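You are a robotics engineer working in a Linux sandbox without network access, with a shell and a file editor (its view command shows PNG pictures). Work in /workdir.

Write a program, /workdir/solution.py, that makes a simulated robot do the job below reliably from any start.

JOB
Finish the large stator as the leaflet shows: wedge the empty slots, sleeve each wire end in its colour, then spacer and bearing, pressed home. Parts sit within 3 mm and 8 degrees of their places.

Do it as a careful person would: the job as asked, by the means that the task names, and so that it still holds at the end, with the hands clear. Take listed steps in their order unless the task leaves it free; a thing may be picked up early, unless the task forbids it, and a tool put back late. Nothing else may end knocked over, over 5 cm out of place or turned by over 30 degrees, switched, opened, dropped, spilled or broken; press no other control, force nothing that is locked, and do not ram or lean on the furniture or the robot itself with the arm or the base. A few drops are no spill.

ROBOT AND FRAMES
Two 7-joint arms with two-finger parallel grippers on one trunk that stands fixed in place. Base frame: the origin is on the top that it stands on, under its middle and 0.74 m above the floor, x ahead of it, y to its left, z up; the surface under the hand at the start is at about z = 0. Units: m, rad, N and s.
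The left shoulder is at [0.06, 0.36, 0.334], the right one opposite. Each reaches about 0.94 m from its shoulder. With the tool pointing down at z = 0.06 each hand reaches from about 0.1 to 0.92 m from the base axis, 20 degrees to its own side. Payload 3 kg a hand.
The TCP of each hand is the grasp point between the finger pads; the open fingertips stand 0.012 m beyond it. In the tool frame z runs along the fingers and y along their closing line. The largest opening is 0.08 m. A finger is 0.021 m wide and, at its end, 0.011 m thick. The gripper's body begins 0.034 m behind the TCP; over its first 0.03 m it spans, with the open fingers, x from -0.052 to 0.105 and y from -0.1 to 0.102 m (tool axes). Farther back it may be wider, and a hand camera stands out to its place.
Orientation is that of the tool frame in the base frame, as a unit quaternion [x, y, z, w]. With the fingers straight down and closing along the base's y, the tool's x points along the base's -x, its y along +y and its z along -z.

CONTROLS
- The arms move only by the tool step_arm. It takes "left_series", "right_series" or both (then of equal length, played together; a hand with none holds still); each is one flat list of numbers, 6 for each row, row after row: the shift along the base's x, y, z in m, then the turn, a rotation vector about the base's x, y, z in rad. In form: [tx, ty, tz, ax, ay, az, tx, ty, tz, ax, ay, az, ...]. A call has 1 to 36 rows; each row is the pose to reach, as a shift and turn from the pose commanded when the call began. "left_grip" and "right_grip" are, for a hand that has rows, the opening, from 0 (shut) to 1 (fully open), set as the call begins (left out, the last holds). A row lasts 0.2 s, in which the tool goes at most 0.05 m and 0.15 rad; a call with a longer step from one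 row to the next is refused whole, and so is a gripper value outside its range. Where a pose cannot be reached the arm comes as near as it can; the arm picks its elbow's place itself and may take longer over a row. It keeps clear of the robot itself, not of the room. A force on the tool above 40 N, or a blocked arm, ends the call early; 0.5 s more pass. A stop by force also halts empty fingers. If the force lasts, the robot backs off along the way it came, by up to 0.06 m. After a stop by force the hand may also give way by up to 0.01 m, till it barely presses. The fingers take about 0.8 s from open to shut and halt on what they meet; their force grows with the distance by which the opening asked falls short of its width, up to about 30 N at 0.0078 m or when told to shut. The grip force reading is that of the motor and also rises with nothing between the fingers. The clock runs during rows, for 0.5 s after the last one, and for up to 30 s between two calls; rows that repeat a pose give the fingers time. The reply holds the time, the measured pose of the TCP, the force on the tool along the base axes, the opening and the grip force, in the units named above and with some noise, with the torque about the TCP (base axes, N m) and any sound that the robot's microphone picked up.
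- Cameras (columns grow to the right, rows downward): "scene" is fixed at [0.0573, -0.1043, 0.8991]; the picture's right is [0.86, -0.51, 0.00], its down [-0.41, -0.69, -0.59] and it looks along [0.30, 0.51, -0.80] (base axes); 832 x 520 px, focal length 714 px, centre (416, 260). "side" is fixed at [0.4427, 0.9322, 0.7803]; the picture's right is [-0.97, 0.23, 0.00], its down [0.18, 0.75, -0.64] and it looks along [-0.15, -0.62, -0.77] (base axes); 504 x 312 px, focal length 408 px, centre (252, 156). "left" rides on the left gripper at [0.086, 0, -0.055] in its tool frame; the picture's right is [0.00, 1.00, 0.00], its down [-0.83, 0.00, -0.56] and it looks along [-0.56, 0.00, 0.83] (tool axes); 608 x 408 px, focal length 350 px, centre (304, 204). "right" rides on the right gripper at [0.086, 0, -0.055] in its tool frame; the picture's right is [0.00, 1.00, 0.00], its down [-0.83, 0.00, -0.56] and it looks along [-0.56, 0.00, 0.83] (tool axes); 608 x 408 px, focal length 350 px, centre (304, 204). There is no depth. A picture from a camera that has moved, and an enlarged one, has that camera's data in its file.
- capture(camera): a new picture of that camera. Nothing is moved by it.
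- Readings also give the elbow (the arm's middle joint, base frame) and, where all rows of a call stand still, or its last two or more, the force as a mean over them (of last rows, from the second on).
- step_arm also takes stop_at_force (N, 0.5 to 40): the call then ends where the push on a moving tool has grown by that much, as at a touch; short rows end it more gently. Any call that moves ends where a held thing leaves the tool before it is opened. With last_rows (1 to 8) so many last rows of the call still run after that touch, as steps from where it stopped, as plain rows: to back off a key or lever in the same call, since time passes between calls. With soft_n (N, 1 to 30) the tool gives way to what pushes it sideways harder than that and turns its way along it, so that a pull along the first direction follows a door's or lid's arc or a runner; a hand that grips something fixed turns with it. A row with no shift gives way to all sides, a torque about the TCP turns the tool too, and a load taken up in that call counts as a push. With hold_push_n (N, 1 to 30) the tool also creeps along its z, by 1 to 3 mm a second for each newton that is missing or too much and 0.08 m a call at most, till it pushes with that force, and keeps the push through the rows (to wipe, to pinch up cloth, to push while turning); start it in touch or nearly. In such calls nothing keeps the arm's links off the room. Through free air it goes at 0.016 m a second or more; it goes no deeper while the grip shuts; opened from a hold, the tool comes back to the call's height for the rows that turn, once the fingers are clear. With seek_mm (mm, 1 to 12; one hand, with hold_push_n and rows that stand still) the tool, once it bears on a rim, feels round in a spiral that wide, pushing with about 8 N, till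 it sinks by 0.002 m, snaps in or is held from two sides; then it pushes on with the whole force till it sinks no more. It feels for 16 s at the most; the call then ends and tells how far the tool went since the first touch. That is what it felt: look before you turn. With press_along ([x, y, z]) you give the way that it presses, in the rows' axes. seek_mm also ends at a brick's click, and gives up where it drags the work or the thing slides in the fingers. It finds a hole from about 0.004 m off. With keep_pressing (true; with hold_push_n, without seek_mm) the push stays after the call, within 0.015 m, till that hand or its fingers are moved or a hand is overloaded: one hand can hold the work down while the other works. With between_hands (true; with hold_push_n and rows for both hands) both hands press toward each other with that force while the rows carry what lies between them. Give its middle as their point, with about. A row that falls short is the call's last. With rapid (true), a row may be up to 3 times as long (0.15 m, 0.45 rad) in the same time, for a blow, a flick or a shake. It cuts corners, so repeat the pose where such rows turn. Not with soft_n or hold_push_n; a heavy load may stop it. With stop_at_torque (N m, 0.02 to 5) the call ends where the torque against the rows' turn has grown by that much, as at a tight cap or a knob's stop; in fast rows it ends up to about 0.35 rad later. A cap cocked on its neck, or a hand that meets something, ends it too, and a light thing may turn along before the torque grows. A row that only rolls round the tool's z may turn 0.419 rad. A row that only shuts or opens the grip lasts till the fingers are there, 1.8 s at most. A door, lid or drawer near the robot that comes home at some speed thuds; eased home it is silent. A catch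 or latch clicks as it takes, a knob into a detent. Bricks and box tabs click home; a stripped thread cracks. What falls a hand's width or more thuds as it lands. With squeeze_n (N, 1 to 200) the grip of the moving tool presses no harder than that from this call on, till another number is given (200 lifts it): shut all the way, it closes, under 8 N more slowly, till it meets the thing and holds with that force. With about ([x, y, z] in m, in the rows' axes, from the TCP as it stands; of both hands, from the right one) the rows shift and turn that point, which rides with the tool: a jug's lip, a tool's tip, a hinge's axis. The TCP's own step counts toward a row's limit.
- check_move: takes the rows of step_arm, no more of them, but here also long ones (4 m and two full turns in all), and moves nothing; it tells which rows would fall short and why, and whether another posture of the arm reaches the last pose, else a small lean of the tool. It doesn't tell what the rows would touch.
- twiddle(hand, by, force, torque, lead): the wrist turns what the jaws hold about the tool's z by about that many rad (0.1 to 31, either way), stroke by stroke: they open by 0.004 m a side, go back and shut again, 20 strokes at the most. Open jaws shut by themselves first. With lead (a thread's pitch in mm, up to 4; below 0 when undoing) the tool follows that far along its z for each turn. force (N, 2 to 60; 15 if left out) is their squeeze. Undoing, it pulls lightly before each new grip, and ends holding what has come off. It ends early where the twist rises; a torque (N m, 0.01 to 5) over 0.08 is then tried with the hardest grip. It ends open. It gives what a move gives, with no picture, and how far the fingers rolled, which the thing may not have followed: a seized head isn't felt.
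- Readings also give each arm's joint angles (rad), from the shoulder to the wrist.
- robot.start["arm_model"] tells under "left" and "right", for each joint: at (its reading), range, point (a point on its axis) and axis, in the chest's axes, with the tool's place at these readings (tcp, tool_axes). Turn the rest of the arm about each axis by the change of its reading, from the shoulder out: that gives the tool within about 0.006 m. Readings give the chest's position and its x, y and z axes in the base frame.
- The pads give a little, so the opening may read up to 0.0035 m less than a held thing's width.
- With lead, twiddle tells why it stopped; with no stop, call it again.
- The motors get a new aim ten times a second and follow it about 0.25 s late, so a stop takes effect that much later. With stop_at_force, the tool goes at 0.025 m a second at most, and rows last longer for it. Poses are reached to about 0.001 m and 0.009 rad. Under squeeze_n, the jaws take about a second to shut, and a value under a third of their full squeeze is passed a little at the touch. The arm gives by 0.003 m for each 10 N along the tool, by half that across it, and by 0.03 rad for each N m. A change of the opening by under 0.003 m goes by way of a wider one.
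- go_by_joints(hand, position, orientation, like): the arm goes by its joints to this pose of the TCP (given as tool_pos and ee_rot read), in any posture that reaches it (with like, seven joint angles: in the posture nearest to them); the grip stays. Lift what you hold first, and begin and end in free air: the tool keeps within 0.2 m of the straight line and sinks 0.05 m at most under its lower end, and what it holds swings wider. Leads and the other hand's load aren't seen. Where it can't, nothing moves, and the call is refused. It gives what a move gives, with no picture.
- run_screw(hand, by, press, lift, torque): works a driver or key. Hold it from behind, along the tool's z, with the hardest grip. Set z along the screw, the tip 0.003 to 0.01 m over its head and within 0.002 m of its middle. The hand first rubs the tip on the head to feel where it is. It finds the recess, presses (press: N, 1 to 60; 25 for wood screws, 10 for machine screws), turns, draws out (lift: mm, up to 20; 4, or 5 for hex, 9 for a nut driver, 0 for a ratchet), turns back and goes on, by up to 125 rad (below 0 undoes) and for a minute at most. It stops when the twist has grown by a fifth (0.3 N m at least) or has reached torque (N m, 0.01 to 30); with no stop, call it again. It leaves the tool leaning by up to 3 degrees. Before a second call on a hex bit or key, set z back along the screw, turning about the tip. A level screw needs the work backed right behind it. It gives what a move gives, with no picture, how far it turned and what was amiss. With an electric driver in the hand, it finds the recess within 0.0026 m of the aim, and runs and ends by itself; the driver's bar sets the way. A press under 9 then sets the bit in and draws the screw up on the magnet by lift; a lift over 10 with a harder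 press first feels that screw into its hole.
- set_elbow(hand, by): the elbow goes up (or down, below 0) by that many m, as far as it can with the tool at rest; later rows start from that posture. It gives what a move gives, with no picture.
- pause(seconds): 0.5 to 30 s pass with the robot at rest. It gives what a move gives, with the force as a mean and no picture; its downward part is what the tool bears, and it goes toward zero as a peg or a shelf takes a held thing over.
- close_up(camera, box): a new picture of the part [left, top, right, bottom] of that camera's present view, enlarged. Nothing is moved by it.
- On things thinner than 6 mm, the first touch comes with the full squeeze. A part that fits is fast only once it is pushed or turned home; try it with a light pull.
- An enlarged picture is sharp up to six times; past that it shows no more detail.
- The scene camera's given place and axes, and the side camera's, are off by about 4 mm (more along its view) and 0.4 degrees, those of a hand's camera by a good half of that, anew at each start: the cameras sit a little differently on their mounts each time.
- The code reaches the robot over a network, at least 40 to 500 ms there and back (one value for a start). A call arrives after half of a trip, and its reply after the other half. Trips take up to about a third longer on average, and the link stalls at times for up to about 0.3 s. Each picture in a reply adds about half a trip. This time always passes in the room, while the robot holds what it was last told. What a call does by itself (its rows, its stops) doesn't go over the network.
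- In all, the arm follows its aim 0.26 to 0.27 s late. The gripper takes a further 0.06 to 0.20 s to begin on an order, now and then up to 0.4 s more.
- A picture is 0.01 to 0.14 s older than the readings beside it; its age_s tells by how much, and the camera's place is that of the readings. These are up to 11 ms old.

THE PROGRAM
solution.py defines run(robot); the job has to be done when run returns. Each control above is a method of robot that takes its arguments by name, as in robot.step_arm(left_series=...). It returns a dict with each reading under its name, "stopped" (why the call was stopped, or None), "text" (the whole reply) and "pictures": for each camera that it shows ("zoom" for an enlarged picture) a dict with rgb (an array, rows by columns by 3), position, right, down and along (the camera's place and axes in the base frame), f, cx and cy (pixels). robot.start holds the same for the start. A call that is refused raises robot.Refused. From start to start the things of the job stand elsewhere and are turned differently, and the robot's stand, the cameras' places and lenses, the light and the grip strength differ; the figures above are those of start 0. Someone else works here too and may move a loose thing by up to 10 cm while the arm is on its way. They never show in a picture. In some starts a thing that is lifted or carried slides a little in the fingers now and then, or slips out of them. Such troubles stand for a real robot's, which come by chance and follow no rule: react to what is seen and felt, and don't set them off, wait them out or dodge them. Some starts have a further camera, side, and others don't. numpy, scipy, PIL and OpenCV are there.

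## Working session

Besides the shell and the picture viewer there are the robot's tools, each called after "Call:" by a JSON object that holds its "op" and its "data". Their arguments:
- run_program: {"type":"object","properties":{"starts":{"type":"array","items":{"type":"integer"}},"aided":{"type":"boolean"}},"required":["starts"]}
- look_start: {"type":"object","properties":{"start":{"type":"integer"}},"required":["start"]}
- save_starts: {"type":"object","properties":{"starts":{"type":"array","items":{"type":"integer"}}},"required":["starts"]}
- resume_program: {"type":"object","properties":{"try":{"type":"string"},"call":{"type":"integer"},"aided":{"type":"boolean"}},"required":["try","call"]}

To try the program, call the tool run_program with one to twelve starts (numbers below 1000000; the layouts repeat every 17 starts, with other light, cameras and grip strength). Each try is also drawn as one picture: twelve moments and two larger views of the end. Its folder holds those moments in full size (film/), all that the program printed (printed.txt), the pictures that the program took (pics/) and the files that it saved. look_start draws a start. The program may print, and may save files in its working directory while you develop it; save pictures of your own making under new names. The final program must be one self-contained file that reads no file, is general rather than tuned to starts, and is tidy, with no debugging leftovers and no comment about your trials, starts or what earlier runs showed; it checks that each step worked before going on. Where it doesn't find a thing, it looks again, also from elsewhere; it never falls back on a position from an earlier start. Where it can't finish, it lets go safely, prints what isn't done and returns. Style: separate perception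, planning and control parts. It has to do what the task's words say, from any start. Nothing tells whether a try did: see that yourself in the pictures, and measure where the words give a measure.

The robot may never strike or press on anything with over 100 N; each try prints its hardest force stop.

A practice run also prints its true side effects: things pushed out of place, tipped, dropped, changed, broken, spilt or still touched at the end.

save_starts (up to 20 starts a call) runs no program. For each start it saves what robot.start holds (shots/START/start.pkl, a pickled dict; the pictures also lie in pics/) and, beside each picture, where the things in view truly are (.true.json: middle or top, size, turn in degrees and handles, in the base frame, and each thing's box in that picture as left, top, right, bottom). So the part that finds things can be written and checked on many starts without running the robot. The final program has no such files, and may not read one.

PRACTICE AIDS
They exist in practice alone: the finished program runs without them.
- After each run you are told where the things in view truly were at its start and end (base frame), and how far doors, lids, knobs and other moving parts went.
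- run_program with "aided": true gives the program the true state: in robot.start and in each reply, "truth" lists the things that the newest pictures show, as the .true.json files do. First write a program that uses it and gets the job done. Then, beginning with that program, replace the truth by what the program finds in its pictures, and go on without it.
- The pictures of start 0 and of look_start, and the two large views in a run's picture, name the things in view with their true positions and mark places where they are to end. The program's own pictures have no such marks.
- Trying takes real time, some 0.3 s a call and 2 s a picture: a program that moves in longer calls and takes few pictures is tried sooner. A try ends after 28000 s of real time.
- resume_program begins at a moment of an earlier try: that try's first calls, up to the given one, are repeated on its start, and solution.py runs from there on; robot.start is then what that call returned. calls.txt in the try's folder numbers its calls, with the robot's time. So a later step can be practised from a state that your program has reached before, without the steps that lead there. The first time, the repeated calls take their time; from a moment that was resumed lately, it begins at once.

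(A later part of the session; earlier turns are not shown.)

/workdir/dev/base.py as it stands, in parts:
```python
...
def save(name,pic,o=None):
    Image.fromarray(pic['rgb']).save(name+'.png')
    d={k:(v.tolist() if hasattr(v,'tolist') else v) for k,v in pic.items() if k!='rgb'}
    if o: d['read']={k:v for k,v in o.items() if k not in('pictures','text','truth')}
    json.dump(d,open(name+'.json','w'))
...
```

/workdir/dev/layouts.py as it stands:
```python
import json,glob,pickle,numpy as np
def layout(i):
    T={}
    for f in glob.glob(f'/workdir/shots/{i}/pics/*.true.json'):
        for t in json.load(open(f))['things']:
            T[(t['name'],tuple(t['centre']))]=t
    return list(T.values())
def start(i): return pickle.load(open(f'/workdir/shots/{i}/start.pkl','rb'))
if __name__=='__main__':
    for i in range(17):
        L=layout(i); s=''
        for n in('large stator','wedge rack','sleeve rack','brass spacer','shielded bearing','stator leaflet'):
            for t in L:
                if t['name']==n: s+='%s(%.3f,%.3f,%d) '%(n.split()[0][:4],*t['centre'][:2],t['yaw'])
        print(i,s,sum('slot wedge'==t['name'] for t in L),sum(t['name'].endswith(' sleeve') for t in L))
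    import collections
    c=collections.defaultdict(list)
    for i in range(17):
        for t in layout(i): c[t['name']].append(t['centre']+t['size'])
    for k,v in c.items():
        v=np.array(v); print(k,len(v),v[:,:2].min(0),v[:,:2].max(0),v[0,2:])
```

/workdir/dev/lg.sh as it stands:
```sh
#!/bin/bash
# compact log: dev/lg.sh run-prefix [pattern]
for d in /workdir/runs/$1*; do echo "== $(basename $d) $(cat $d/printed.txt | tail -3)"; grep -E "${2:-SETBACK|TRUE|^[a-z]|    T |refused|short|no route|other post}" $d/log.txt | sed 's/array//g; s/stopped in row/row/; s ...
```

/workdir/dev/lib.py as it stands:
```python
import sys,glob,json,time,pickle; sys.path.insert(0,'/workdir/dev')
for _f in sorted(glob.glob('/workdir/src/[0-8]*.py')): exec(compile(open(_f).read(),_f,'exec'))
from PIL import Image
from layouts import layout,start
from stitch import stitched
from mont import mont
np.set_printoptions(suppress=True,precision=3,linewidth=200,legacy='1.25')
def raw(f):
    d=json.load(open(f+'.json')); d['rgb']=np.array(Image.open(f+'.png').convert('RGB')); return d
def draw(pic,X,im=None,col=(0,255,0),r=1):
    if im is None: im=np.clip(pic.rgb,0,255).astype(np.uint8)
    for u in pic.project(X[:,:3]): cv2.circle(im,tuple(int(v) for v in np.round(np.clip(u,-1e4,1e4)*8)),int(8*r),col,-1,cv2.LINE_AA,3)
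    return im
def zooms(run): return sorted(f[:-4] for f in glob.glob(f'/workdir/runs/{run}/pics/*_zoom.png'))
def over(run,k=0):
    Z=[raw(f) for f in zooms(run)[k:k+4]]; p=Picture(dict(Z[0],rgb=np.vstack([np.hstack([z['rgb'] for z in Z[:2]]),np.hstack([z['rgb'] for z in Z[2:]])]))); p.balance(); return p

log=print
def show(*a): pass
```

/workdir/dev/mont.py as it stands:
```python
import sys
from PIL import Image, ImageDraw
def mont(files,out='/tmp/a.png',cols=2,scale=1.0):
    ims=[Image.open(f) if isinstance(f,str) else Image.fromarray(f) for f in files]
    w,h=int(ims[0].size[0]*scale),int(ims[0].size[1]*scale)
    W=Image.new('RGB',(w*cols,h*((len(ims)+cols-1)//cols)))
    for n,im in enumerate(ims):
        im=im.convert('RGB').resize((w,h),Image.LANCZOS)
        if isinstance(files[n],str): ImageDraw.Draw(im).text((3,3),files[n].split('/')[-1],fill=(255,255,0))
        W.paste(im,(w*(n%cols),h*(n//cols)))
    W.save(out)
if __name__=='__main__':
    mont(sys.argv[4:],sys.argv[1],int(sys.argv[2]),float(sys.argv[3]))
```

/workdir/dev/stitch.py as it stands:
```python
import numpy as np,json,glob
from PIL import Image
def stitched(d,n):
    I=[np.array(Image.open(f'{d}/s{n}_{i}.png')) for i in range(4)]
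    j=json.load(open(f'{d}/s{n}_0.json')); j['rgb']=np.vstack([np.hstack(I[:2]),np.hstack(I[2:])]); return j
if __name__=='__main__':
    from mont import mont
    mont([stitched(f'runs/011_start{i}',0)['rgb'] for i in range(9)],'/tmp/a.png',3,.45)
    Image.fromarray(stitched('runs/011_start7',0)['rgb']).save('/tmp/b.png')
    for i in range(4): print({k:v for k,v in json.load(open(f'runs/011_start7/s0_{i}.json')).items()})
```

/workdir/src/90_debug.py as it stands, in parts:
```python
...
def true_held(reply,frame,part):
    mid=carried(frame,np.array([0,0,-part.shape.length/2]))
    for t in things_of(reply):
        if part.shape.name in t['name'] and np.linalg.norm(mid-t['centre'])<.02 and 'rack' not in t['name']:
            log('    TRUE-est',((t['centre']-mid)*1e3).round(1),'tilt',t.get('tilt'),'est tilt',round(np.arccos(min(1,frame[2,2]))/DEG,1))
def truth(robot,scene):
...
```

Call:
{"op": "run_program", "data": {"starts": [19,21,22,23,25,26,27], "aided": true}}

```text
start 19: the program ran to its end; ended at 496 s after 311 calls; force stops 0; side effects: none; picture: runs/026_start19/film.png
truly, at the start (base frame, m): red sleeve middle [0.386, 0.192, 0.03], turned -102.0 degrees; yellow sleeve middle [0.37, 0.113, 0.03], turned -102.0 degrees; blue sleeve middle [0.394, 0.231, 0.03], turned -102.0 degrees; black sleeve middle [0.378, 0.152, 0.03], turned -102.0 degrees; slot wedge middle [0.286, 0.617, 0.02], turned -80.0 degrees; slot wedge middle [0.293, 0.577, 0.02], turned -80.0 degrees; slot wedge middle [0.3, 0.538, 0.02], turned -80.0 degrees; slot wedge middle [0.307, 0.499, 0.02], turned -80.0 degrees; brass spacer middle [0.449, 0.543, 0.006], turned -64.0 degrees; shielded bearing middle [0.297, 0.165, 0.005], turned -20.0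 degrees; stator leaflet middle [0.611, 0.42, 0.133], turned -86.0 degrees; large stator middle [0.36, 0.37, 0.061], turned -90.0 degrees; upper motor cover middle [0.415, -0.055, 0.021], turned -70.0 degrees; cover screw middle [0.505, -0.235, 0.041], turned -90.0 degrees; sleeve rack middle [0.382, 0.172, 0.014], turned -102.0 degrees; wedge rack middle [0.297, 0.558, 0.008], turned -80.0 degrees
truly, at the end (base frame, m): red sleeve middle [0.334, 0.396, 0.094], turned -55.0 degrees; yellow sleeve middle [0.335, 0.345, 0.094], turned -45.0 degrees; blue sleeve middle [0.385, 0.344, 0.094], turned -85.0 degrees; black sleeve middle [0.385, 0.395, 0.094], turned -24.0 degrees; slot wedge middle [0.304, 0.37, 0.059], turned 180.0 degrees; slot wedge middle [0.416, 0.37, 0.059], turned -180.0 degrees; slot wedge middle [0.36, 0.425, 0.059], turned -94.0 degrees; slot wedge middle [0.36, 0.315, 0.059], turned 90.0 degrees; brass spacer middle [0.36, 0.37, 0.083], turned -74.0 degrees; shielded bearing middle [0.36, 0.37, 0.095], turned 8.0 degrees; yellow screwdriver middle [0.505, -0.332, 0.083], turned -90.0 degrees; large stator middle [0.36, 0.37, 0.061], turned -90.0 degrees; cover screw middle [0.505, -0.295, 0.041], turned -90.0 degrees; stator leaflet middle [0.611, 0.42, 0.133], turned -86.0 degrees

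start 21: the program ran to its end; ended at 570 s after 327 calls; force stops 0; side effects: none; picture: runs/026_start21/film.png
truly, at the start (base frame, m): red sleeve middle [0.232, 0.312, 0.03], turned -100.0 degrees; yellow sleeve middle [0.218, 0.233, 0.03], turned -100.0 degrees; blue sleeve middle [0.239, 0.351, 0.03], turned -100.0 degrees; black sleeve middle [0.225, 0.273, 0.03], turned -100.0 degrees; slot wedge middle [0.208, 0.633, 0.02], turned -60.0 degrees; slot wedge middle [0.228, 0.599, 0.02], turned -60.0 degrees; slot wedge middle [0.248, 0.564, 0.02], turned -60.0 degrees; slot wedge middle [0.268, 0.529, 0.02], turned -60.0 degrees; brass spacer middle [0.458, 0.452, 0.006], turned -109.0 degrees; shielded bearing middle [0.446, 0.262, 0.005], turned 62.0 degrees; upper motor cover middle [0.415, -0.055, 0.021], turned -70.0 degrees; large stator middle [0.36, 0.37, 0.061], turned -90.0 degrees; stator leaflet middle [0.634, 0.37, 0.133], turned -90.0 degrees; cover screw middle [0.505, -0.235, 0.041], turned -90.0 degrees; large red bearing middle [0.265, -0.04, 0.006], turned -90.0 degrees; cover screw middle [0.505, -0.265, 0.041], turned -90.0 degrees
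truly, at the end (base frame, m): red sleeve middle [0.335, 0.395, 0.094], turned -145.0 degrees; yellow sleeve middle [0.334, 0.344, 0.094], turned -117.0 degrees; blue sleeve middle [0.391, 0.365, 0.077], turned 164.0 degrees; black sleeve middle [0.385, 0.394, 0.094], turned -48.0 degrees; slot wedge middle [0.304, 0.37, 0.059], turned 175.0 degrees; slot wedge middle [0.415, 0.368, 0.059], turned -179.0 degrees; slot wedge middle [0.36, 0.425, 0.059], turned -91.0 degrees; slot wedge middle [0.359, 0.314, 0.059], turned -91.0 degrees; brass spacer middle [0.359, 0.369, 0.083], turned -120.0 degrees; shielded bearing middle [0.36, 0.369, 0.095], turned 77.0 degrees; yellow screwdriver middle [0.505, -0.332, 0.083], turned -90.0 degrees; large stator middle [0.36, 0.369, 0.061], turned -91.0 degrees; stator leaflet middle [0.634, 0.37, 0.133], turned -90.0 degrees; cover screw middle [0.505, -0.295, 0.041], turned -90.0 degrees

start 22: the program ran to its end; ended at 425 s after 263 calls; force stops 0; side effects: none; picture: runs/026_start22/film.png
truly, at the start (base frame, m): red sleeve middle [0.444, -0.014, 0.03], turned -105.0 degrees; yellow sleeve middle [0.423, -0.091, 0.03], turned -105.0 degrees; blue sleeve middle [0.454, 0.025, 0.03], turned -105.0 degrees; black sleeve middle [0.434, -0.053, 0.03], turned -105.0 degrees; slot wedge middle [0.379, 0.416, 0.02], turned -119.0 degrees; slot wedge middle [0.36, 0.381, 0.02], turned -119.0 degrees; slot wedge middle [0.341, 0.346, 0.02], turned -119.0 degrees; slot wedge middle [0.321, 0.311, 0.02], turned -119.0 degrees; brass spacer middle [0.471, 0.256, 0.006], turned 6.0 degrees; shielded bearing middle [0.277, 0.049, 0.005], turned 122.0 degrees; stator leaflet middle [0.618, 0.196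, 0.133], turned -91.0 degrees; sleeve rack middle [0.439, -0.033, 0.014], turned -105.0 degrees; large stator middle [0.36, 0.17, 0.061], turned -90.0 degrees; wedge rack middle [0.35, 0.363, 0.008], turned -119.0 degrees; upper motor cover middle [0.415, -0.255, 0.021], turned -70.0 degrees
truly, at the end (base frame, m): red sleeve middle [0.334, 0.195, 0.094], turned -125.0 degrees; yellow sleeve middle [0.334, 0.145, 0.094], turned -95.0 degrees; blue sleeve middle [0.385, 0.145, 0.094], turned -107.0 degrees; black sleeve middle [0.385, 0.195, 0.094], turned -55.0 degrees; slot wedge middle [0.305, 0.17, 0.059], turned 180.0 degrees; slot wedge middle [0.416, 0.17, 0.059], turned -180.0 degrees; slot wedge middle [0.36, 0.226, 0.059], turned -90.0 degrees; slot wedge middle [0.235, 0.219, 0.002], turned 11.0 degrees; brass spacer middle [0.36, 0.17, 0.083], turned 6.0 degrees; shielded bearing middle [0.36, 0.17, 0.094], turned 102.0 degrees; large stator middle [0.36, 0.17, 0.061], turned -90.0 degrees; wedge rack middle [0.35, 0.363, 0.008], turned -119.0 degrees; stator leaflet middle [0.618, 0.196, 0.133], turned -91.0 degrees; sleeve rack middle [0.438, -0.032, 0.014], turned -105.0 degrees; yellow screwdriver middle [0.505, -0.532, 0.083], turned -90.0 degrees; cover screw middle [0.505, -0.435, 0.041], turned -90.0 degrees

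start 23: the program ran to its end; ended at 520 s after 288 calls; force stops 1, the hardest at 40 N; side effects: none; picture: runs/026_start23/film.png
truly, at the start (base frame, m): red sleeve middle [0.277, -0.061, 0.03], turned -100.0 degrees; yellow sleeve middle [0.263, -0.139, 0.03], turned -100.0 degrees; blue sleeve middle [0.284, -0.021, 0.03], turned -100.0 degrees; black sleeve middle [0.27, -0.1, 0.03], turned -100.0 degrees; slot wedge middle [0.346, 0.384, 0.02], turned -110.0 degrees; slot wedge middle [0.332, 0.346, 0.02], turned -110.0 degrees; slot wedge middle [0.318, 0.308, 0.02], turned -110.0 degrees; slot wedge middle [0.304, 0.271, 0.02], turned -110.0 degrees; brass spacer middle [0.415, 0.2, 0.006], turned -56.0 degrees; shielded bearing middle [0.396, -0.054, 0.005], turned -134.0 degrees; stator leaflet middle [0.564, 0.139, 0.133], turned -88.0 degrees; wedge rack middle [0.325, 0.327, 0.008], turned -110.0 degrees; large stator middle [0.31, 0.12, 0.061], turned -90.0 degrees; folded blue shorts middle [0.28, 0.633, 0.024], turned -89.0 degrees; folded grey shorts middle [0.274, 0.624, 0.008], turned -91.0 degrees; sleeve rack middle [0.274, -0.08, 0.014], turned -100.0 degrees
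truly, at the end (base frame, m): red sleeve middle [0.285, 0.145, 0.094], turned -85.0 degrees; yellow sleeve middle [0.285, 0.094, 0.094], turned -90.0 degrees; blue sleeve middle [0.336, 0.094, 0.094], turned -77.0 degrees; black sleeve middle [0.336, 0.145, 0.094], turned -85.0 degrees; slot wedge middle [0.254, 0.12, 0.059], turned -180.0 degrees; slot wedge middle [0.366, 0.12, 0.059], turned -178.0 degrees; slot wedge middle [0.311, 0.064, 0.059], turned -90.0 degrees; slot wedge middle [0.31, 0.176, 0.059], turned -90.0 degrees; brass spacer middle [0.31, 0.12, 0.083], turned -57.0 degrees; shielded bearing middle [0.31, 0.12, 0.094], turned -124.0 degrees; large stator middle [0.31, 0.12, 0.061], turned -90.0 degrees; stator leaflet middle [0.564, 0.139, 0.133], turned -88.0 degrees; sleeve rack middle [0.276, -0.082, 0.014], turned -101.0 degrees; wedge rack middle [0.326, 0.327, 0.008], turned -109.0 degrees

start 25: the program ran to its end; ended at 243 s after 126 calls; force stops 0; side effects: none; picture: runs/026_start25/film.png
truly, at the start (base frame, m): red sleeve middle [0.286, -0.002, 0.03], turned -84.0 degrees; yellow sleeve middle [0.294, -0.081, 0.03], turned -84.0 degrees; blue sleeve middle [0.282, 0.038, 0.03], turned -84.0 degrees; black sleeve middle [0.29, -0.041, 0.03], turned -84.0 degrees; slot wedge middle [0.304, 0.46, 0.02], turned -94.0 degrees; slot wedge middle [0.301, 0.42, 0.02], turned -94.0 degrees; slot wedge middle [0.299, 0.38, 0.02], turned -94.0 degrees; slot wedge middle [0.296, 0.34, 0.02], turned -94.0 degrees; brass spacer middle [0.353, 0.012, 0.006], turned 69.0 degrees; shielded bearing middle [0.469, 0.077, 0.005], turned -8.0 degrees; stator leaflet middle [0.636, 0.133, 0.133], turned -90.0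 degrees; large stator middle [0.36, 0.17, 0.061], turned -90.0 degrees; wedge rack middle [0.3, 0.4, 0.008], turned -94.0 degrees; folded blue shorts middle [0.33, 0.683, 0.024], turned -89.0 degrees; sleeve rack middle [0.288, -0.021, 0.014], turned -84.0 degrees; folded grey shorts middle [0.324, 0.674, 0.008], turned -91.0 degrees
truly, at the end (base frame, m): slot wedge middle [0.309, 0.466, 0.018], turned 99.0 degrees; slot wedge middle [0.286, 0.127, 0.002], turned -73.0 degrees; brass spacer middle [0.353, 0.012, 0.006], turned 69.0 degrees; shielded bearing middle [0.469, 0.077, 0.005], turned -8.0 degrees; wedge rack middle [0.3, 0.4, 0.008], turned -93.0 degrees; folded blue shorts middle [0.33, 0.683, 0.024], turned -89.0 degrees; folded grey shorts middle [0.324, 0.674, 0.008], turned -91.0 degrees; large stator middle [0.36, 0.17, 0.061], turned -90.0 degrees
Not done: no place to look from

start 26: the program ran to its end; ended at 462 s after 243 calls; force stops 0; side effects: none; picture: runs/026_start26/film.png
truly, at the start (base frame, m): red sleeve middle [0.286, 0.213, 0.03], turned -80.0 degrees; yellow sleeve middle [0.301, 0.134, 0.03], turned -80.0 degrees; blue sleeve middle [0.279, 0.252, 0.03], turned -80.0 degrees; black sleeve middle [0.294, 0.174, 0.03], turned -80.0 degrees; slot wedge middle [0.237, 0.639, 0.02], turned -84.0 degrees; slot wedge middle [0.241, 0.599, 0.02], turned -84.0 degrees; slot wedge middle [0.245, 0.559, 0.02], turned -84.0 degrees; slot wedge middle [0.25, 0.519, 0.02], turned -84.0 degrees; brass spacer middle [0.411, 0.531, 0.006], turned -34.0 degrees; shielded bearing middle [0.469, 0.431, 0.005], turned 39.0 degrees; large stator middle [0.36, 0.37, 0.061], turned -90.0 degrees; stator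 leaflet middle [0.629, 0.311, 0.133], turned -90.0 degrees; wedge rack middle [0.243, 0.579, 0.008], turned -84.0 degrees; upper motor cover middle [0.415, -0.055, 0.021], turned -70.0 degrees; sleeve rack middle [0.29, 0.193, 0.014], turned -80.0 degrees
truly, at the end (base frame, m): red sleeve middle [0.335, 0.395, 0.094], turned -57.0 degrees; yellow sleeve middle [0.335, 0.344, 0.094], turned -26.0 degrees; blue sleeve middle [0.385, 0.344, 0.094], turned -55.0 degrees; black sleeve middle [0.386, 0.395, 0.094], turned -36.0 degrees; slot wedge middle [0.416, 0.369, 0.059], turned 179.0 degrees; slot wedge middle [0.36, 0.426, 0.059], turned -90.0 degrees; slot wedge middle [0.36, 0.314, 0.059], turned 91.0 degrees; brass spacer middle [0.36, 0.37, 0.083], turned -55.0 degrees; shielded bearing middle [0.36, 0.37, 0.094], turned 39.0 degrees; large stator middle [0.36, 0.37, 0.061], turned -90.0 degrees; sleeve rack middle [0.289, 0.193, 0.014], turned -80.0 degrees; stator leaflet middle [0.629, 0.311, 0.133], turned -90.0 degrees; wedge rack middle [0.243, 0.579, 0.008], turned -84.0 degrees; yellow screwdriver middle [0.505, -0.332, 0.083], turned -90.0 degrees; cover screw middle [0.505, -0.295, 0.041], turned -90.0 degrees

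start 27: the program ran to its end; ended at 444 s after 233 calls; force stops 0; side effects: none; picture: runs/026_start27/film.png
truly, at the start (base frame, m): red sleeve middle [0.308, 0.016, 0.03], turned -85.0 degrees; yellow sleeve middle [0.314, -0.063, 0.03], turned -85.0 degrees; blue sleeve middle [0.304, 0.056, 0.03], turned -85.0 degrees; black sleeve middle [0.311, -0.023, 0.03], turned -85.0 degrees; slot wedge middle [0.392, 0.429, 0.02], turned -114.0 degrees; slot wedge middle [0.376, 0.393, 0.02], turned -114.0 degrees; slot wedge middle [0.359, 0.356, 0.02], turned -114.0 degrees; slot wedge middle [0.343, 0.32, 0.02], turned -114.0 degrees; brass spacer middle [0.19, 0.264, 0.006], turned -52.0 degrees; shielded bearing middle [0.172, 0.185, 0.005], turned -36.0 degrees; stator leaflet middle [0.632, 0.167, 0.133], turned -86.0 degrees; wedge rack middle [0.368, 0.375, 0.008], turned -114.0 degrees; large stator middle [0.36, 0.17, 0.061], turned -90.0 degrees; folded blue shorts middle [0.33, 0.683, 0.024], turned -89.0 degrees; folded grey shorts middle [0.324, 0.674, 0.008], turned -91.0 degrees; sleeve rack middle [0.309, -0.004, 0.014], turned -85.0 degrees
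truly, at the end (base frame, m): red sleeve middle [0.334, 0.195, 0.094], turned -65.0 degrees; blue sleeve middle [0.385, 0.144, 0.094], turned -96.0 degrees; slot wedge middle [0.305, 0.17, 0.059], turned -178.0 degrees; slot wedge middle [0.416, 0.169, 0.059], turned 180.0 degrees; slot wedge middle [0.36, 0.226, 0.059], turned 90.0 degrees; slot wedge middle [0.333, 0.263, 0.002], turned 163.0 degrees; brass spacer middle [0.193, 0.334, 0.006], turned -51.0 degrees; shielded bearing middle [0.172, 0.185, 0.005], turned -36.0 degrees; large stator middle [0.36, 0.17, 0.061], turned -90.0 degrees; wedge rack middle [0.366, 0.375, 0.008], turned -115.0 degrees; sleeve rack middle [0.309, -0.004, 0.014], turned -85.0 degrees; folded blue shorts middle [0.33, 0.683, 0.024], turned -89.0 degrees
Not done: no place to look from
```

```bash
cd /workdir; dev/lg.sh 026 'SETBACK|    T |no route|short|press'; for d in runs/026*; do echo $d $(grep TRUE $d/log.txt | sed 's/.*est \[/[/; s/ est tilt /~/; s/ tilt //; s/  */ /g'); done
```

```text
== 026_start19 
SETBACK brass spacer it does not go in t 404.7 tcp [0.359 0.37 0.126] w 0.0206
SETBACK brass spacer no plan: no part t 411.4 tcp [0.425 0.25 0.457] w 0.029
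SETBACK steel bearing it does not go in t 483.0 tcp [0.359 0.37 0.13 ] w 0.0306
SETBACK steel bearing no plan: no part t 490.0 tcp [0.425 0.25 0.456] w 0.0388
== 026_start21 
 press 0.9000000000000119 None False
SETBACK steel bearing it does not go in t 556.5 tcp [0.36 0.368 0.129] w 0.0304
 T blue sleeve [0.391, 0.365, 0.077] 164.0 90
SETBACK steel bearing no plan: no part t 563.3 tcp [0.425 0.251 0.457] w 0.0382
== 026_start22 
SETBACK wedge at 270 degrees the arm did not get there (stopped (left hand): the held thing left the tool; ) t 173.0 tcp [0.36 0.173 0.18 ] w 0.0
 T slot wedge [0.235, 0.219, 0.002] 11.0 90
SETBACK wedge at 270 degrees no plan: no part t 178.3 tcp [0.425 0.251 0.457] w 0.0081
SETBACK blue sleeve row 1 (left hand): the held thing left the tool; t 297.5 tcp [0.454 0.025 0.069] w 0.0001
 T slot wedge [0.235, 0.219, 0.002] 11.0 90
 press 1.3877787807814457e-14 None False
 press 0.3999999999999976 None True
== 026_start23 
 press -0.09999999999998899 None False
 press 0.2999999999999947 None True
== 026_start25 Not done: no place to look from
SETBACK wedge at 270 degrees the arm did not get there (stopped (right hand): the held thing left the tool; ) t 239.9 tcp [0.298 0.46 0.139] w 0.0
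== 026_start26 
 press 0.5000000000000143 None False
 press 2.0000000000000018 row 15 (left hand): the force on the tool changed by as much as was asked; the commanded pose now lies on the row's line, as far along as the tool got True
== 026_start27 Not done: no place to look from
SETBACK wedge at 90 degrees row 3 (left hand): the held thing left the tool; t 147.1 tcp [0.36 0.357 0.077] w 0.0003
SETBACK wedge at 270 degrees the arm did not get there (stopped (left hand): the held thing left the tool; ) t 229.5 tcp [0.36 0.118 0.18 ] w 0.0
 T slot wedge [0.333, 0.263, 0.002] 163.0 90
SETBACK wedge at 270 degrees no plan: no part t 236.0 tcp [0.426 0.25 0.456] w 0.0079
SETBACK brass spacer not seen where it was t 440.0 tcp [0.189 0.263 0.067] w 0.032
runs/026_start19 [-0.6 -0.2 0. ]0~0.5 [-0.6 -0.2 0.7]1~0.5 [-0.5 -0.8 0.8]1~0.1 [ 0.1 0.3 -0.2]1~0.5 [-0.2 -0.5 0.6]0~1.4 [-0.1 -0.4 0.4]0~1.0 [-0.3 -0.7 0.3]0~1.4 [-0.9 -0.8 0.5]0~1.2 [-0.7 -0.2 -0.1]0~0.2 [-0.5 -0.8 -0.3]1~0.3 [-0.6 -1. 0.2]0~0.1 [-0.1 -0.4 0.2]0~0.1 [ 0.1 -0.6 -0.1]0~0.1 [ 0. 0.1 -0.7]0~0.1 [-0.2 -0.5 0.4]0~0.2 [ 0.2 -0.3 -0.5]0~0.3 [ 0.6 0.1 -2.3]0~0.8 [ 1.2 -0.5 -2.7]0~0.3 [ 1.1 -0.2 -2.1]1~0.3 [ 2. -0.5 -2.6]1~1.5 [ 2.5 -1. -2.1]3~0.5 [ 1.8 -0.6 -2.5]1~1.4 [ 1.8 -0.8 -2. ]2~0.7 [ 1.8 -0.7 -1.8]1~1.1
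runs/026_start21 [0.2 0.1 0.5]1~0.1 [ 0. -0. 0.4]0~0.7 [-0.7 -0.3 -0.1]1~0.2 [-0.6 0. 0.1]0~1.4 [-0.9 0.6 -0.1]0~0.3 [ 1.4 -2.6 -0.6]0~1.0 [ 1.6 -1.9 0.1]1~0.5 [-0.1 -2.1 0.4]0~1.4 [ 0.5 -2. -0.1]2~0.5 [ 0.2 -2.2 -0.8]0~1.5 [ 1.1 -2. -0.3]2~0.4 [ 0.4 -1.4 -0.4]2~0.7 [ 0.8 -2.1 -0.4]3~1.1 [ 0.5 -2.1 -0.7]2~0.3 [ 1. -1.5 -0.8]2~0.0 [-1.1 -0.1 0.2]0~0.1 [ 1.2 -0.1 -0.9]0~1.6 [ 1.4 -0.2 -1.2]2~0.1 [ 0.6 -0.3 -1.3]1~0.1 [ 0.6 -0.3 -1.1]1~0.7 [ 0.8 -0.5 -1.6]1~0.3 [ 0.3 -0.5 -1.3]2~0.5 [ 0.2 0.1 -0.9]1~0.3 [ 0.7 0.5 -1.6]1~0.8
runs/026_start22 [ 0.6 -0.4 -0.1]0~0.1 [ 0.3 -0.2 0. ]1~0.1 [0.8 0.1 0.2]0~0.1 [ 0.1 -0.5 0.4]0~1.8 [-0.4 0.2 0.3]0~1.6 [-0.5 -0. 0.1]0~1.2 [-0. 0.6 0.2]0~1.6 [-0.6 -0.1 -0.7]0~0.1 [-0.1 -0.2 -0.5]0~0.3 [-0.1 -0.3 -0.2]0~0.2
runs/026_start23 [ 0.7 -0. 0.6]1~0.1 [ 0.2 -0.3 0. ]0~0.4 [-0.9 -0.8 -0.4]1~0.2 [-0.6 0. -0.4]1~0.0 [-0.7 -0.6 -0.4]0~1.7 [-1.2 0.1 0.1]2~0.3 [-1.1 -0.5 -0.6]2~0.3 [-0.8 0.2 -0.1]2~0.4 [-1.2 0.1 -0.6]2~0.1 [-0.7 0.2 -0.1]2~0.1 [-1.1 -0.3 0.6]1~0.3 [-1.2 -0.6 0.1]0~1.3 [-0.8 -0.6 0.6]2~0.2 [-1.2 0. 0.4]1~0.4 [-1.1 -0.6 -0.5]0~0.1 [-0.9 -0.7 0.2]0~0.1 [-1.4 -0.6 0.2]0~0.1
runs/026_start25 [-3.5 0.8 3.3]0~2.9 [-0.3 0.4 -0.4]1~1.5 [-0. 0.9 -0.1]0~0.6 [-0.5 1.1 -0. ]0~0.4 [-0. 0.8 -0.3]0~0.5
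runs/026_start26 [-0.6 0.6 0.1]0~0.7 [-0.6 0.4 -0.3]0~0.2 [-0.1 0.2 0.5]1~0.2 [0.1 0.2 0.7]1~0.2 [0.6 0.5 0.4]0~1.3 [1.3 0.8 0.2]0~0.9 [-0.2 0.2 -0.1]0~0.6 [ 1. 0.2 -0.2]0~0.2 [0.3 0.1 0.4]0~0.2 [ 0.6 0.3 -0.1]0~0.2 [-0.3 -0.2 0.7]0~0.5
runs/026_start27 [ 0.6 -0.4 0.2]1~0.2 [ 0.8 -0.2 -0.2]2~0.6 [ 0.4 -0.4 0.3]0~0.4 [-0.4 -0. 0.3]0~1.5 [ 0.2 -0.1 -0.2]0~1.3 [ 0. -0.7 -0.2]0~1.5 [ 0.6 -0.5 -0.3]0~1.4
```

```bash
cd /workdir; f(){ sed 's/array//g; s/stopped in row/row/; s/(left hand): the force on the tool changed/F/; s/the commanded pose.*one//; s/  */ /g' | cut -c1-150; }; grep -A200 '^brass spacer' runs/026_start19/log.txt | grep -v 'stator \|TRUE' | f | head -64
```

```text
brass spacer left 1.49 tilt 6 t 329.7
 part brass 0.81 1.0 [-1.68 0.85 -0. ] [-0. 0. -0.]
 pick err [-0.52 0.35 -0.11] None
 width 0.0206 [ 0.4 0.6 -0.3]
 held brass (0.58, ([-0.16, 0.63, -0.11]), ([-0.1, -0.2, -0. ])) (0.59, ([ 0.35, 0.67, -0.48]), ([-0.1, 0.2, -0. ]))
 hover err [-0.26 1.16 0.49]
 entry err [-0.16 0.66 1.89] row 9 F [-0.1 0.5 0.3]
 held brass (0.59, ([ 0.03, -0.01, -0.04]), ([0., 0., 0.])) (0.59, ([ 0.03, -0. , -0.04]), ([0., 0., 0.]))
 hover err [-0.05 0.1 -0. ]
 entry err [ 0.45 -0.5 1.3 ] row 10 F [-0.3 1.1 -0.3]
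 held brass (0.6, ([ 0.06, 0.03, -0.04]), ([-0. , 0.1, -0. ])) (0.6, ([ 0.06, 0.03, -0.04]), ([ 0. , 0.1, -0. ]))
 hover err [-0.69 -0.91 -1.05]
 entry err [-0.39 0.39 1.45] row 10 F [ 0.2 0.5 -0.1]
 held brass (0.57, ([ 0.06, 0. , -0.04]), ([ 0. , 0.1, -0. ])) (0.57, ([ 0.06, 0. , -0.04]), ([ 0. , 0.1, -0. ]))
 hover err [-0.61 -0.66 0.11]
 entry err [ 0.79 -0.16 1.81] row 10 F [ 0.9 0.3 -1. ]
 held brass (0.62, ([ 0.06, 0. , -0.04]), ([ 0., 0., -0.])) (0.62, ([ 0.05, 0.02, -0.04]), ([ 0., 0., -0.]))
 hover err [-0.42 -0.06 -0.24]
 entry err [-0.32 -0.46 2.16] row 10 F [ 0.3 -0.9 -0.8]
 held brass (0.6, ([ 0.05, 0.02, -0.04]), ([ 0., 0., -0.])) (0.6, ([ 0.05, 0.02, -0.04]), ([0., 0., 0.]))
 hover err [-0.85 0.95 0.37]
 entry err [-0.45 0.35 2.37] row 9 F [-0.5 -0.7 0.3]
 held brass (0.61, ([ 0.05, -0.01, -0.04]), ([-0., 0., -0.])) (0.61, ([ 0.05, -0. , -0.04]), ([-0., 0., -0.]))
 hover err [-0.78 -0.02 -0.1 ]
 entry err [-0.68 0.08 2.6 ] row 8 F [-0.5 -0.3 -0.3]
 held brass (0.58, ([ 0.06, -0.02, -0.04]), ([-0. , 0.1, -0. ])) (0.58, ([ 0.06, -0.02, -0.04]), ([-0. , 0.1, -0. ]))
 hover err [ 0.6 -0.43 0.29]
 entry err [ 1.5 -0.23 1.69] row 10 F [ 0.8 0.5 -1. ]
SETBACK brass spacer it does not go in t 404.7 tcp [0.359 0.37 0.126] w 0.0206
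SETBACK brass spacer no plan: no part t 411.4 tcp [0.425 0.25 0.457] w 0.029
steel bearing left 1.61 tilt 12 t 411.4
 part steel 0.77 0.67 [ 0.56 -0. -0. ] [ 0. 0. -0.]
 pick err [ 0.24 -0.6 0.41] None
 width 0.0308 [-0.5 0.3 -0.2]
 held steel (0.47, ([0.49, 0.53, 0.16]), ([-0.1, 0.6, -0. ])) (0.63, ([-1.7 , 0.69, 3.13]), ([-0.1, -1.7, 0. ]))
 hover err [ 0.26 -0.56 -0.11]
 entry err [ 0.26 -0.26 5.29] row 3 F [ 0.3 -0.5 -0.1]
 held steel (0.46, ([ 0.16, -0.1 , 0.01]), ([-0. , 0.2, -0. ])) (0.65, ([-2.5 , 0.07, 3.14]), ([-0.1, -1.8, 0. ]))
 hover err [-0.14 0.82 0.42]
 entry err [0.26 0.52 5.02] row 4 F [-0.7 -0.6 0.3]
 held steel (0.49, ([ 0.34, -0. , 0.08]), ([0.1, 0.7, 0. ])) (0.66, ([-2.17, 0.2 , 2.73]), ([-0.1, -1.7, 0. ]))
 hover err [-0.71 0.92 0.52]
 entry err [-1.11 0.82 5.72] row 3 F [-0.4 -0.1 0.4]
 held steel (0.48, ([ 0.15, -0.04, 0.02]), ([0.1, 1.7, 0. ])) (0.62, ([-2.67, 0.18, 2.72]), ([-0. , -1.8, 0. ]))
 hover err [ 0.58 -1.25 1.22]
 entry err [ 0.68 -1.45 6.02] row 4 F [ 0.3 -0.1 0.5]
 held steel (0.6, ([0.07, 0.38, 0.08]), ([-0.2, 0.7, -0. ])) (0.58, ([-0.94, 0.29, 1.11]), ([-0.2, -1. , -0. ]))
 hover err [-0.6 0.65 0.42]
 entry err [0.2 0.85 5.82] row 3 F [ 0.4 0.3 -0.9]
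 held steel (0.54, ([-0.09, 0.02, 0.05]), ([-0.1, 1.3, -0. ])) (0.65, ([-1.26, -0.08, 1.17]), ([-0.1, -0.4, -0. ]))
 hover err [-0.25 -0.83 -0.27]
 entry err [-0.15 -0.83 5.83] row 3 F [-0.3 -0.6 0.6]
 held steel (0.56, ([-0.12, -0.05, 0.02]), ([-0.1, 0.8, -0. ])) (0.68, ([-2.26, -0.12, 1.94]), ([-0., -2., 0.]))
 hover err [-0.22 0.27 0.06]
 entry err [-0.02 0.27 6.06] row 3 F [-0.3 -0.3 -0.3]
 held steel (0.55, ([-0.1 , -0.01, 0.01]), ([-0.1, 1. , 0. ])) (0.61, ([-2.17, -0.23, 1.94]), ([-0. , -1.9, 0. ]))
 hover err [0.63 0.1 0.95]
 entry err [0.73 0. 4.15] row 6 F [-0.5 0.4 0.9]
SETBACK steel bearing it does not go in t 483.0 tcp [0.359 0.37 0.13 ] w 0.0306
SETBACK steel bearing no plan: no part t 490.0 tcp [0.425 0.25 0.456] w 0.0388
```

```bash
cd /workdir; f(){ sed 's/array//g; s/stopped in row/row/; s/(left hand): the force on the tool changed/F/; s/the commanded pose.*one//; s/  */ /g' | cut -c1-150; }; grep -v 'hover' runs/026_start21/log.txt | grep -A60 '^yellow sleeve' | f | head -64; head -3 runs/026_start21/log.txt
```

```text
yellow sleeve right 0.52 tilt 0 t 309.4
 part yellow 0.74 1.0 [-1.67 1.61 -0. ] [0.65 0.33 0. ]
 pick err [-0.99 -0.01 -0.9 ] None
 width 0.0058 [ 0.1 -0.3 1.1]
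 stator 0.73 [0.16 0.06 0.02] [ 0. -0. 0.02]
 held yellow (0.45, ([-0.01, 0.63, -0.03]), ([-0.4, 1.5, 0. ])) (0.58, ([-6.08, 0.87, 4.31]), ([-0. , 5.4, -0. ]))
 TRUE-est [-0.1 -2.1 0.4] tilt 0 est tilt 1.4
 entry err [0.43 0.68 2.81] row 9 (right hand): the force on the tool changed [-1.2 -0.4 1.1]
 stator 0.75 [-0.08 -0.13 -0.16] [-0. -0. 0.02]
 held yellow (0.43, ([-0.05, -0.03, -0.04]), ([-0.1, 0.2, 0. ])) (0.52, ([-5.56, 0.29, 3.9 ]), ([0.1, 3. , 0. ]))
 TRUE-est [ 0.5 -2. -0.1] tilt 2 est tilt 0.5
 entry err [-0.67 -0.95 0.21] None [ 0.2 0.1 -0.1]
 down err [-0.47 -0.55 -0.49] None [ 1.4 -0.8 0.3]
blue sleeve right 3.4 tilt -6 t 360.5
 part blue 0.78 1.0 [-1.48 1.17 0. ] [0.48 0.93 0. ]
 pick err [-0.42 0.64 -0.52] None
 width 0.0058 [-0.4 0.4 0. ]
 stator 0.7 [0.02 0.02 0.07] [ 0. -0. -0.01]
 held blue (0.34, ([0.27, 0.61, 0.06]), ([-0.9, 1.4, 0. ])) (0.46, ([-4.71, 0.8 , 3.9 ]), ([-0.1, 4.8, -0. ]))
 TRUE-est [ 0.2 -2.2 -0.8] tilt 0 est tilt 1.5
 entry err [-0.49 0.84 3.78] row 7 (right hand): the force on the tool changed [ 0.1 -0.6 -0.5]
 stator 0.69 [-0.17 0.03 0.08] [-0. -0. 0.01]
 held blue (0.39, ([ 0.1 , -0.07, 0. ]), ([-0.4, 0.4, 0. ])) (0.49, ([-6.22, 0.28, 4.74]), ([0., 5., 0.]))
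 TRUE-est [ 1.1 -2. -0.3] tilt 2 est tilt 0.4
 entry err [ 0.77 -0.57 2.97] row 9 (right hand): the force on the tool changed [0.1 0. 0.2]
 stator 0.7 [-0.03 -0. -0. ] [ 0. 0. -0.01]
 held blue (0.4, ([ 0.21, -0.08, 0.05]), ([-0.3, 0.7, 0. ])) (0.39, ([-5.89, 0.3 , 4.28]), ([0.1, 2.2, 0. ]))
 TRUE-est [ 0.4 -1.4 -0.4] tilt 2 est tilt 0.7
 entry err [ 0.39 -0.55 4.08] row 6 (right hand): the force on the tool changed [ 0. -0.1 -0.6]
 stator 0.67 [ 0.01 -0.01 -0.02] [ 0. -0. -0.02]
 held blue (0.41, ([-0.13, -0.14, -0.02]), ([-0.2, -1. , 0. ])) (0.46, ([-6.88, -0.02, 3.31]), ([-0.1, 22. , -0. ]))
 TRUE-est [ 0.8 -2.1 -0.4] tilt 3 est tilt 1.1
 entry err [-0.3 0.38 1.76] row 10 (right hand): the force on the tool change [-0.2 -0.3 -0.5]
 stator 0.69 [0. 0.14 0.08] [0. 0. 0.]
 held blue (0.37, ([-0.03, -0.03, -0.03]), ([-0.1, 0.1, 0. ])) (0.4, ([-6.45, 0.07, 0.6 ]), ([-0. , 23.9, -0. ]))
 TRUE-est [ 0.5 -2.1 -0.7] tilt 2 est tilt 0.3
 entry err [-0.15 -0.21 2.31] row 8 (right hand): the force on the tool changed [ 0.8 -1.4 -0.9]
 stator 0.69 [ 0.02 -0.18 0.02] [0. 0. 0.]
 held blue (0.35, ([-0.04, 0.03, -0.03]), ([ 0.1, 0.1, -0. ])) (0.38, ([-6. , 0.12, 0.65]), ([-0. , 24.2, -0. ]))
 TRUE-est [ 1. -1.5 -0.8] tilt 2 est tilt 0.0
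 entry err [0.57 1.44 1.12] None [1.2 1.8 0.6]
 down err [-0.03 1.14 19.12] row 15 (right hand): the force on the tool change [ 0.4 -0.1 0.2]
brass spacer left 4.12 tilt 12 t 437.1
 part brass 0.8 0.62 [0.3 1.61 0. ] [0. 0. 0.]
 pick err [ 0. -1.11 -0.59] None
 width 0.0206 [ 0.1 0.8 -0.2]
 stator 0.57 [ 0.98 -1.96 -0.21] [-0. 0. -1.11]
 held brass (0.57, ([-0.33, -0.07, -0.11]), ([-0. , -0.2, -0. ])) (0.58, ([-0.86, -0.03, 0.36]), ([-0.1, -1.2, 0. ]))
 TRUE-est [-1.1 -0.1 0.2] tilt 0 est tilt 0.1
 entry err [ 0.34 -0.3 -0.22] None [0.1 0.5 0.5]
 down err [0.04 0.3 0.28] None [ 0.3 -0.6 0.2]
 press 0.9000000000000119 None False
steel bearing left 1.44 tilt 6 t 488.7
 part steel 0.73 1.0 [ 0.93 0.98 -0. ] [ 0. 0. -0.]
 pick err [0.37 0.52 0.09] None
 width 0.0305 [ 0.9 0.8 -0.9]
 stator 0.59 [-0.29 0.24 -0.21] [ 0. 0. -0.01]
 held steel (0.33, ([0.64, 0.35, 0.15]), ([-0. , -0.1, -0. ])) (0.63, ([0.88, 0.04, 1.23]), ([0. , 1.6, 0. ]))
 TRUE-est [ 1.2 -0.1 -0.9] tilt 0 est tilt 1.6
 entry err [-0.63 -0.01 -0.62] row 10 F [-0.6 -0.8 -0.4]
 stator 0.6 [0.03 0.06 0.02] [0. 0. 0.01]
stator score 0.74
calibrate [ 5.02  0.84 -0.   -0.    0.   -3.39  1.18  2.24  0.11 -3.21 -3.21  8.98] [0.79, 0.78, 0.77, 0.79]
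wedge at 180 degrees left 3.9 tilt 18 t 34.2
```

```bash
cd /workdir/runs/026_start21; ls d0[4-6]* | tr '\n' ' '; python ../../dev/mont.py /tmp/m1.jpg 4 0.7 $(ls d0*.jpg | sed -n '44,59p'); sed -n 20,32p log.txt | cut -c1-150; grep calibrate log.txt
```

```text
d040_held.jpg d041_done.jpg d042_part.jpg d043_stator.jpg d044_held.jpg d045_stator.jpg d046_held.jpg d047_stator.jpg d048_held.jpg d049_stator.jpg d050_held.jpg d051_stator.jpg d052_held.jpg d053_stator.jpg d054_held.jpg d055_done.jpg d056_part.jpg d057_stator.jpg d058_held.jpg d059_done.jpg d060_part.jpg d061_stator.jpg d062_held.jpg d063_stator.jpg d064_held.jpg d065_stator.jpg d066_held.jpg d067_stator.jpg d068_held.jpg d069_stator.jpg   hover err [-0.27 -0.28 -1.11]
  entry err [0.43 0.52 0.29] None [-0.4  0.9  0.4]
  down err [-0.17 -0.78  0.09] None [ 0.6 -0.7  1.2]
wedge at 90 degrees left 2.77 tilt 30 t 115.2
  part white 0.95 1.0 [-0.12  0.43 -0.  ] [-0.15 -0.01 -0.03]
  pick err [-0.25  0.97  0.36] None
  width 0.0095 [-0.2  0.1 -0.2]
  stator 0.7 [-0.42  0.01  0.08] [ 0. -0. -0.]
  held white (0.69, array([-0.49, -0.08, -0.19]), array([-0.1, -0.2, -0.1])) (0.82, array([-7.25, -0.17,  4.53]), array([  0. , -24.4,  -0. ]))
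    TRUE-est [-0.7 -0.3 -0.1] tilt 1 est tilt 0.2
  hover err [ 0.58 -0.03  0.31]
  entry err [-0.82  0.47 -0.79] None [0.7 0.3 0.2]
  down err [-0.12  0.17  0.41] None [-0.7  1.   0.2]
calibrate [ 5.02  0.84 -0.   -0.    0.   -3.39  1.18  2.24  0.11 -3.21 -3.21  8.98] [0.79, 0.78, 0.77, 0.79]
calibrate [-0.96  1.45  0.   -0.    0.    4.1   1.3  -0.81 -1.97 -4.83 -3.2   2.47] [0.73, 0.74, 0.72, 0.71]
```

View /tmp/m1.jpg

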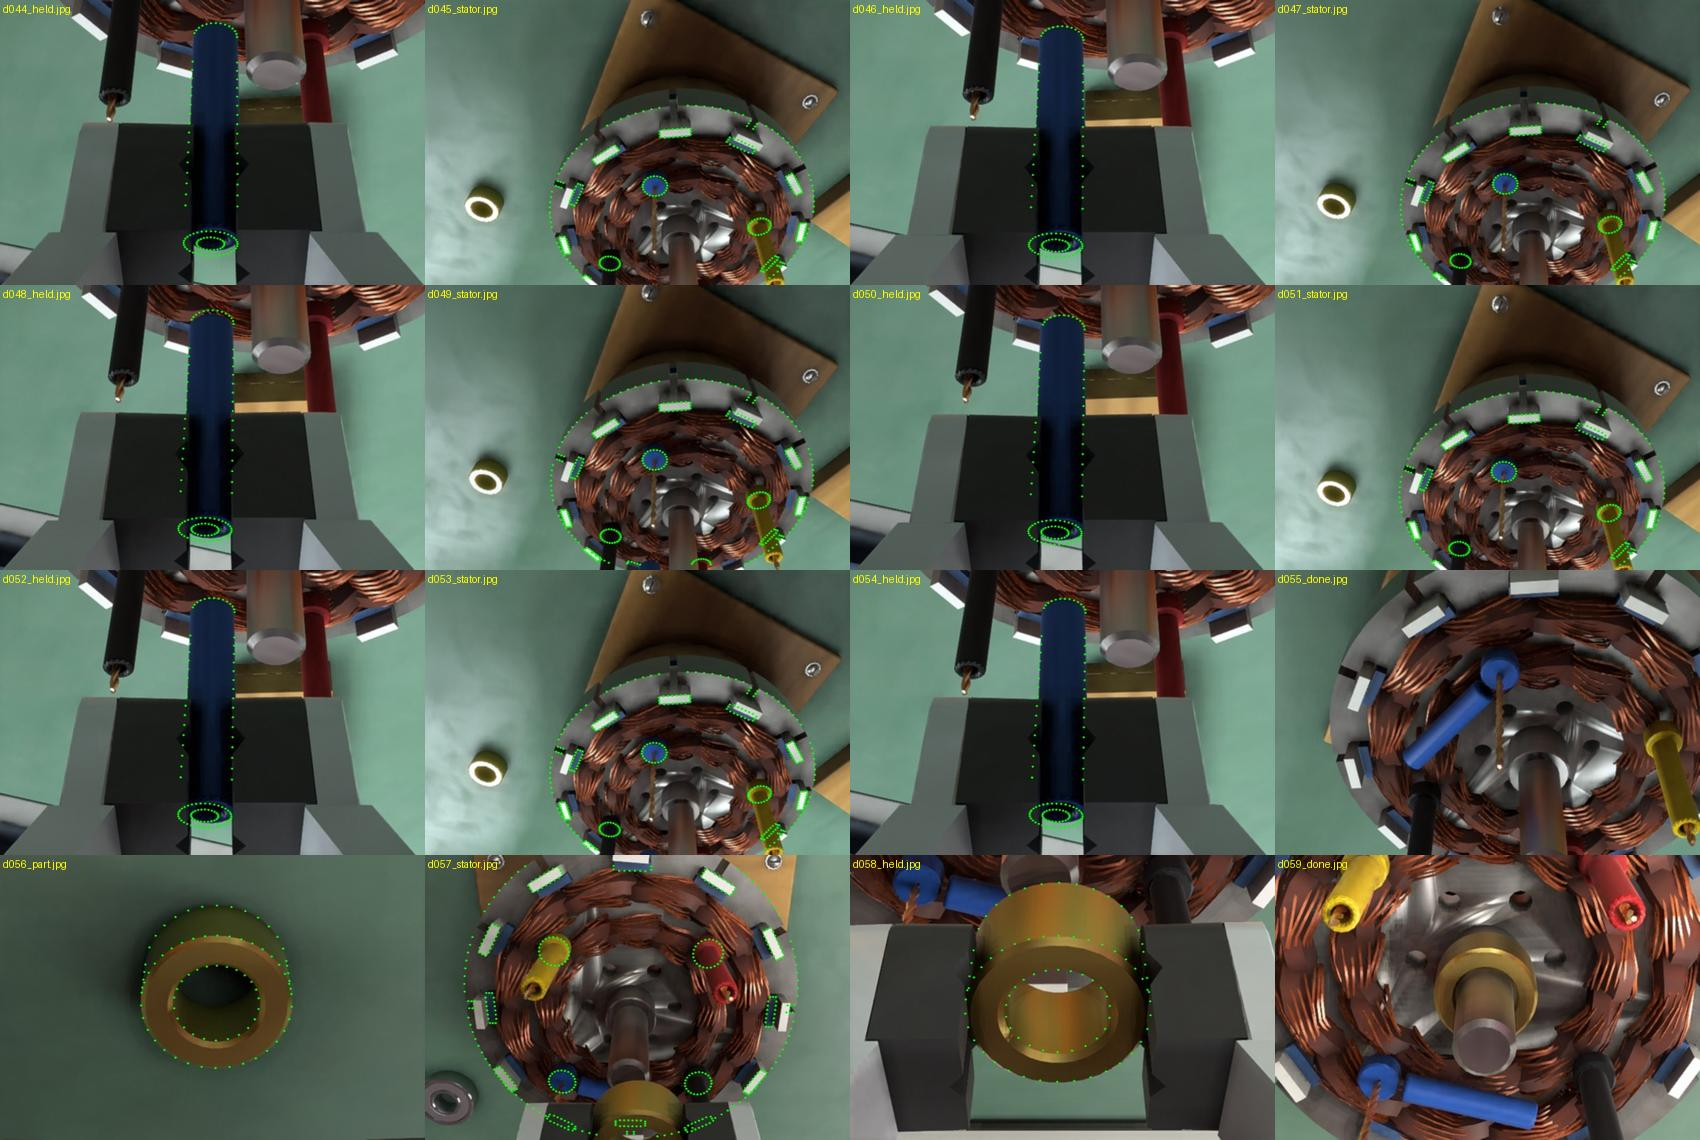

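```bash
cd /workdir; python - <<'E'
exec(open('/workdir/dev/lib.py').read())
ims=[]
for r,k in (('026_start21',0),('026_start19',0)):
    p=over(r,k); im=np.clip(p.rgb,0,255).astype(np.uint8); ims.append(im[430:])
Image.fromarray(np.vstack(ims)).resize((1600,1016),Image.LANCZOS).save('/tmp/a.png')
E
```

```text
(no output)
```

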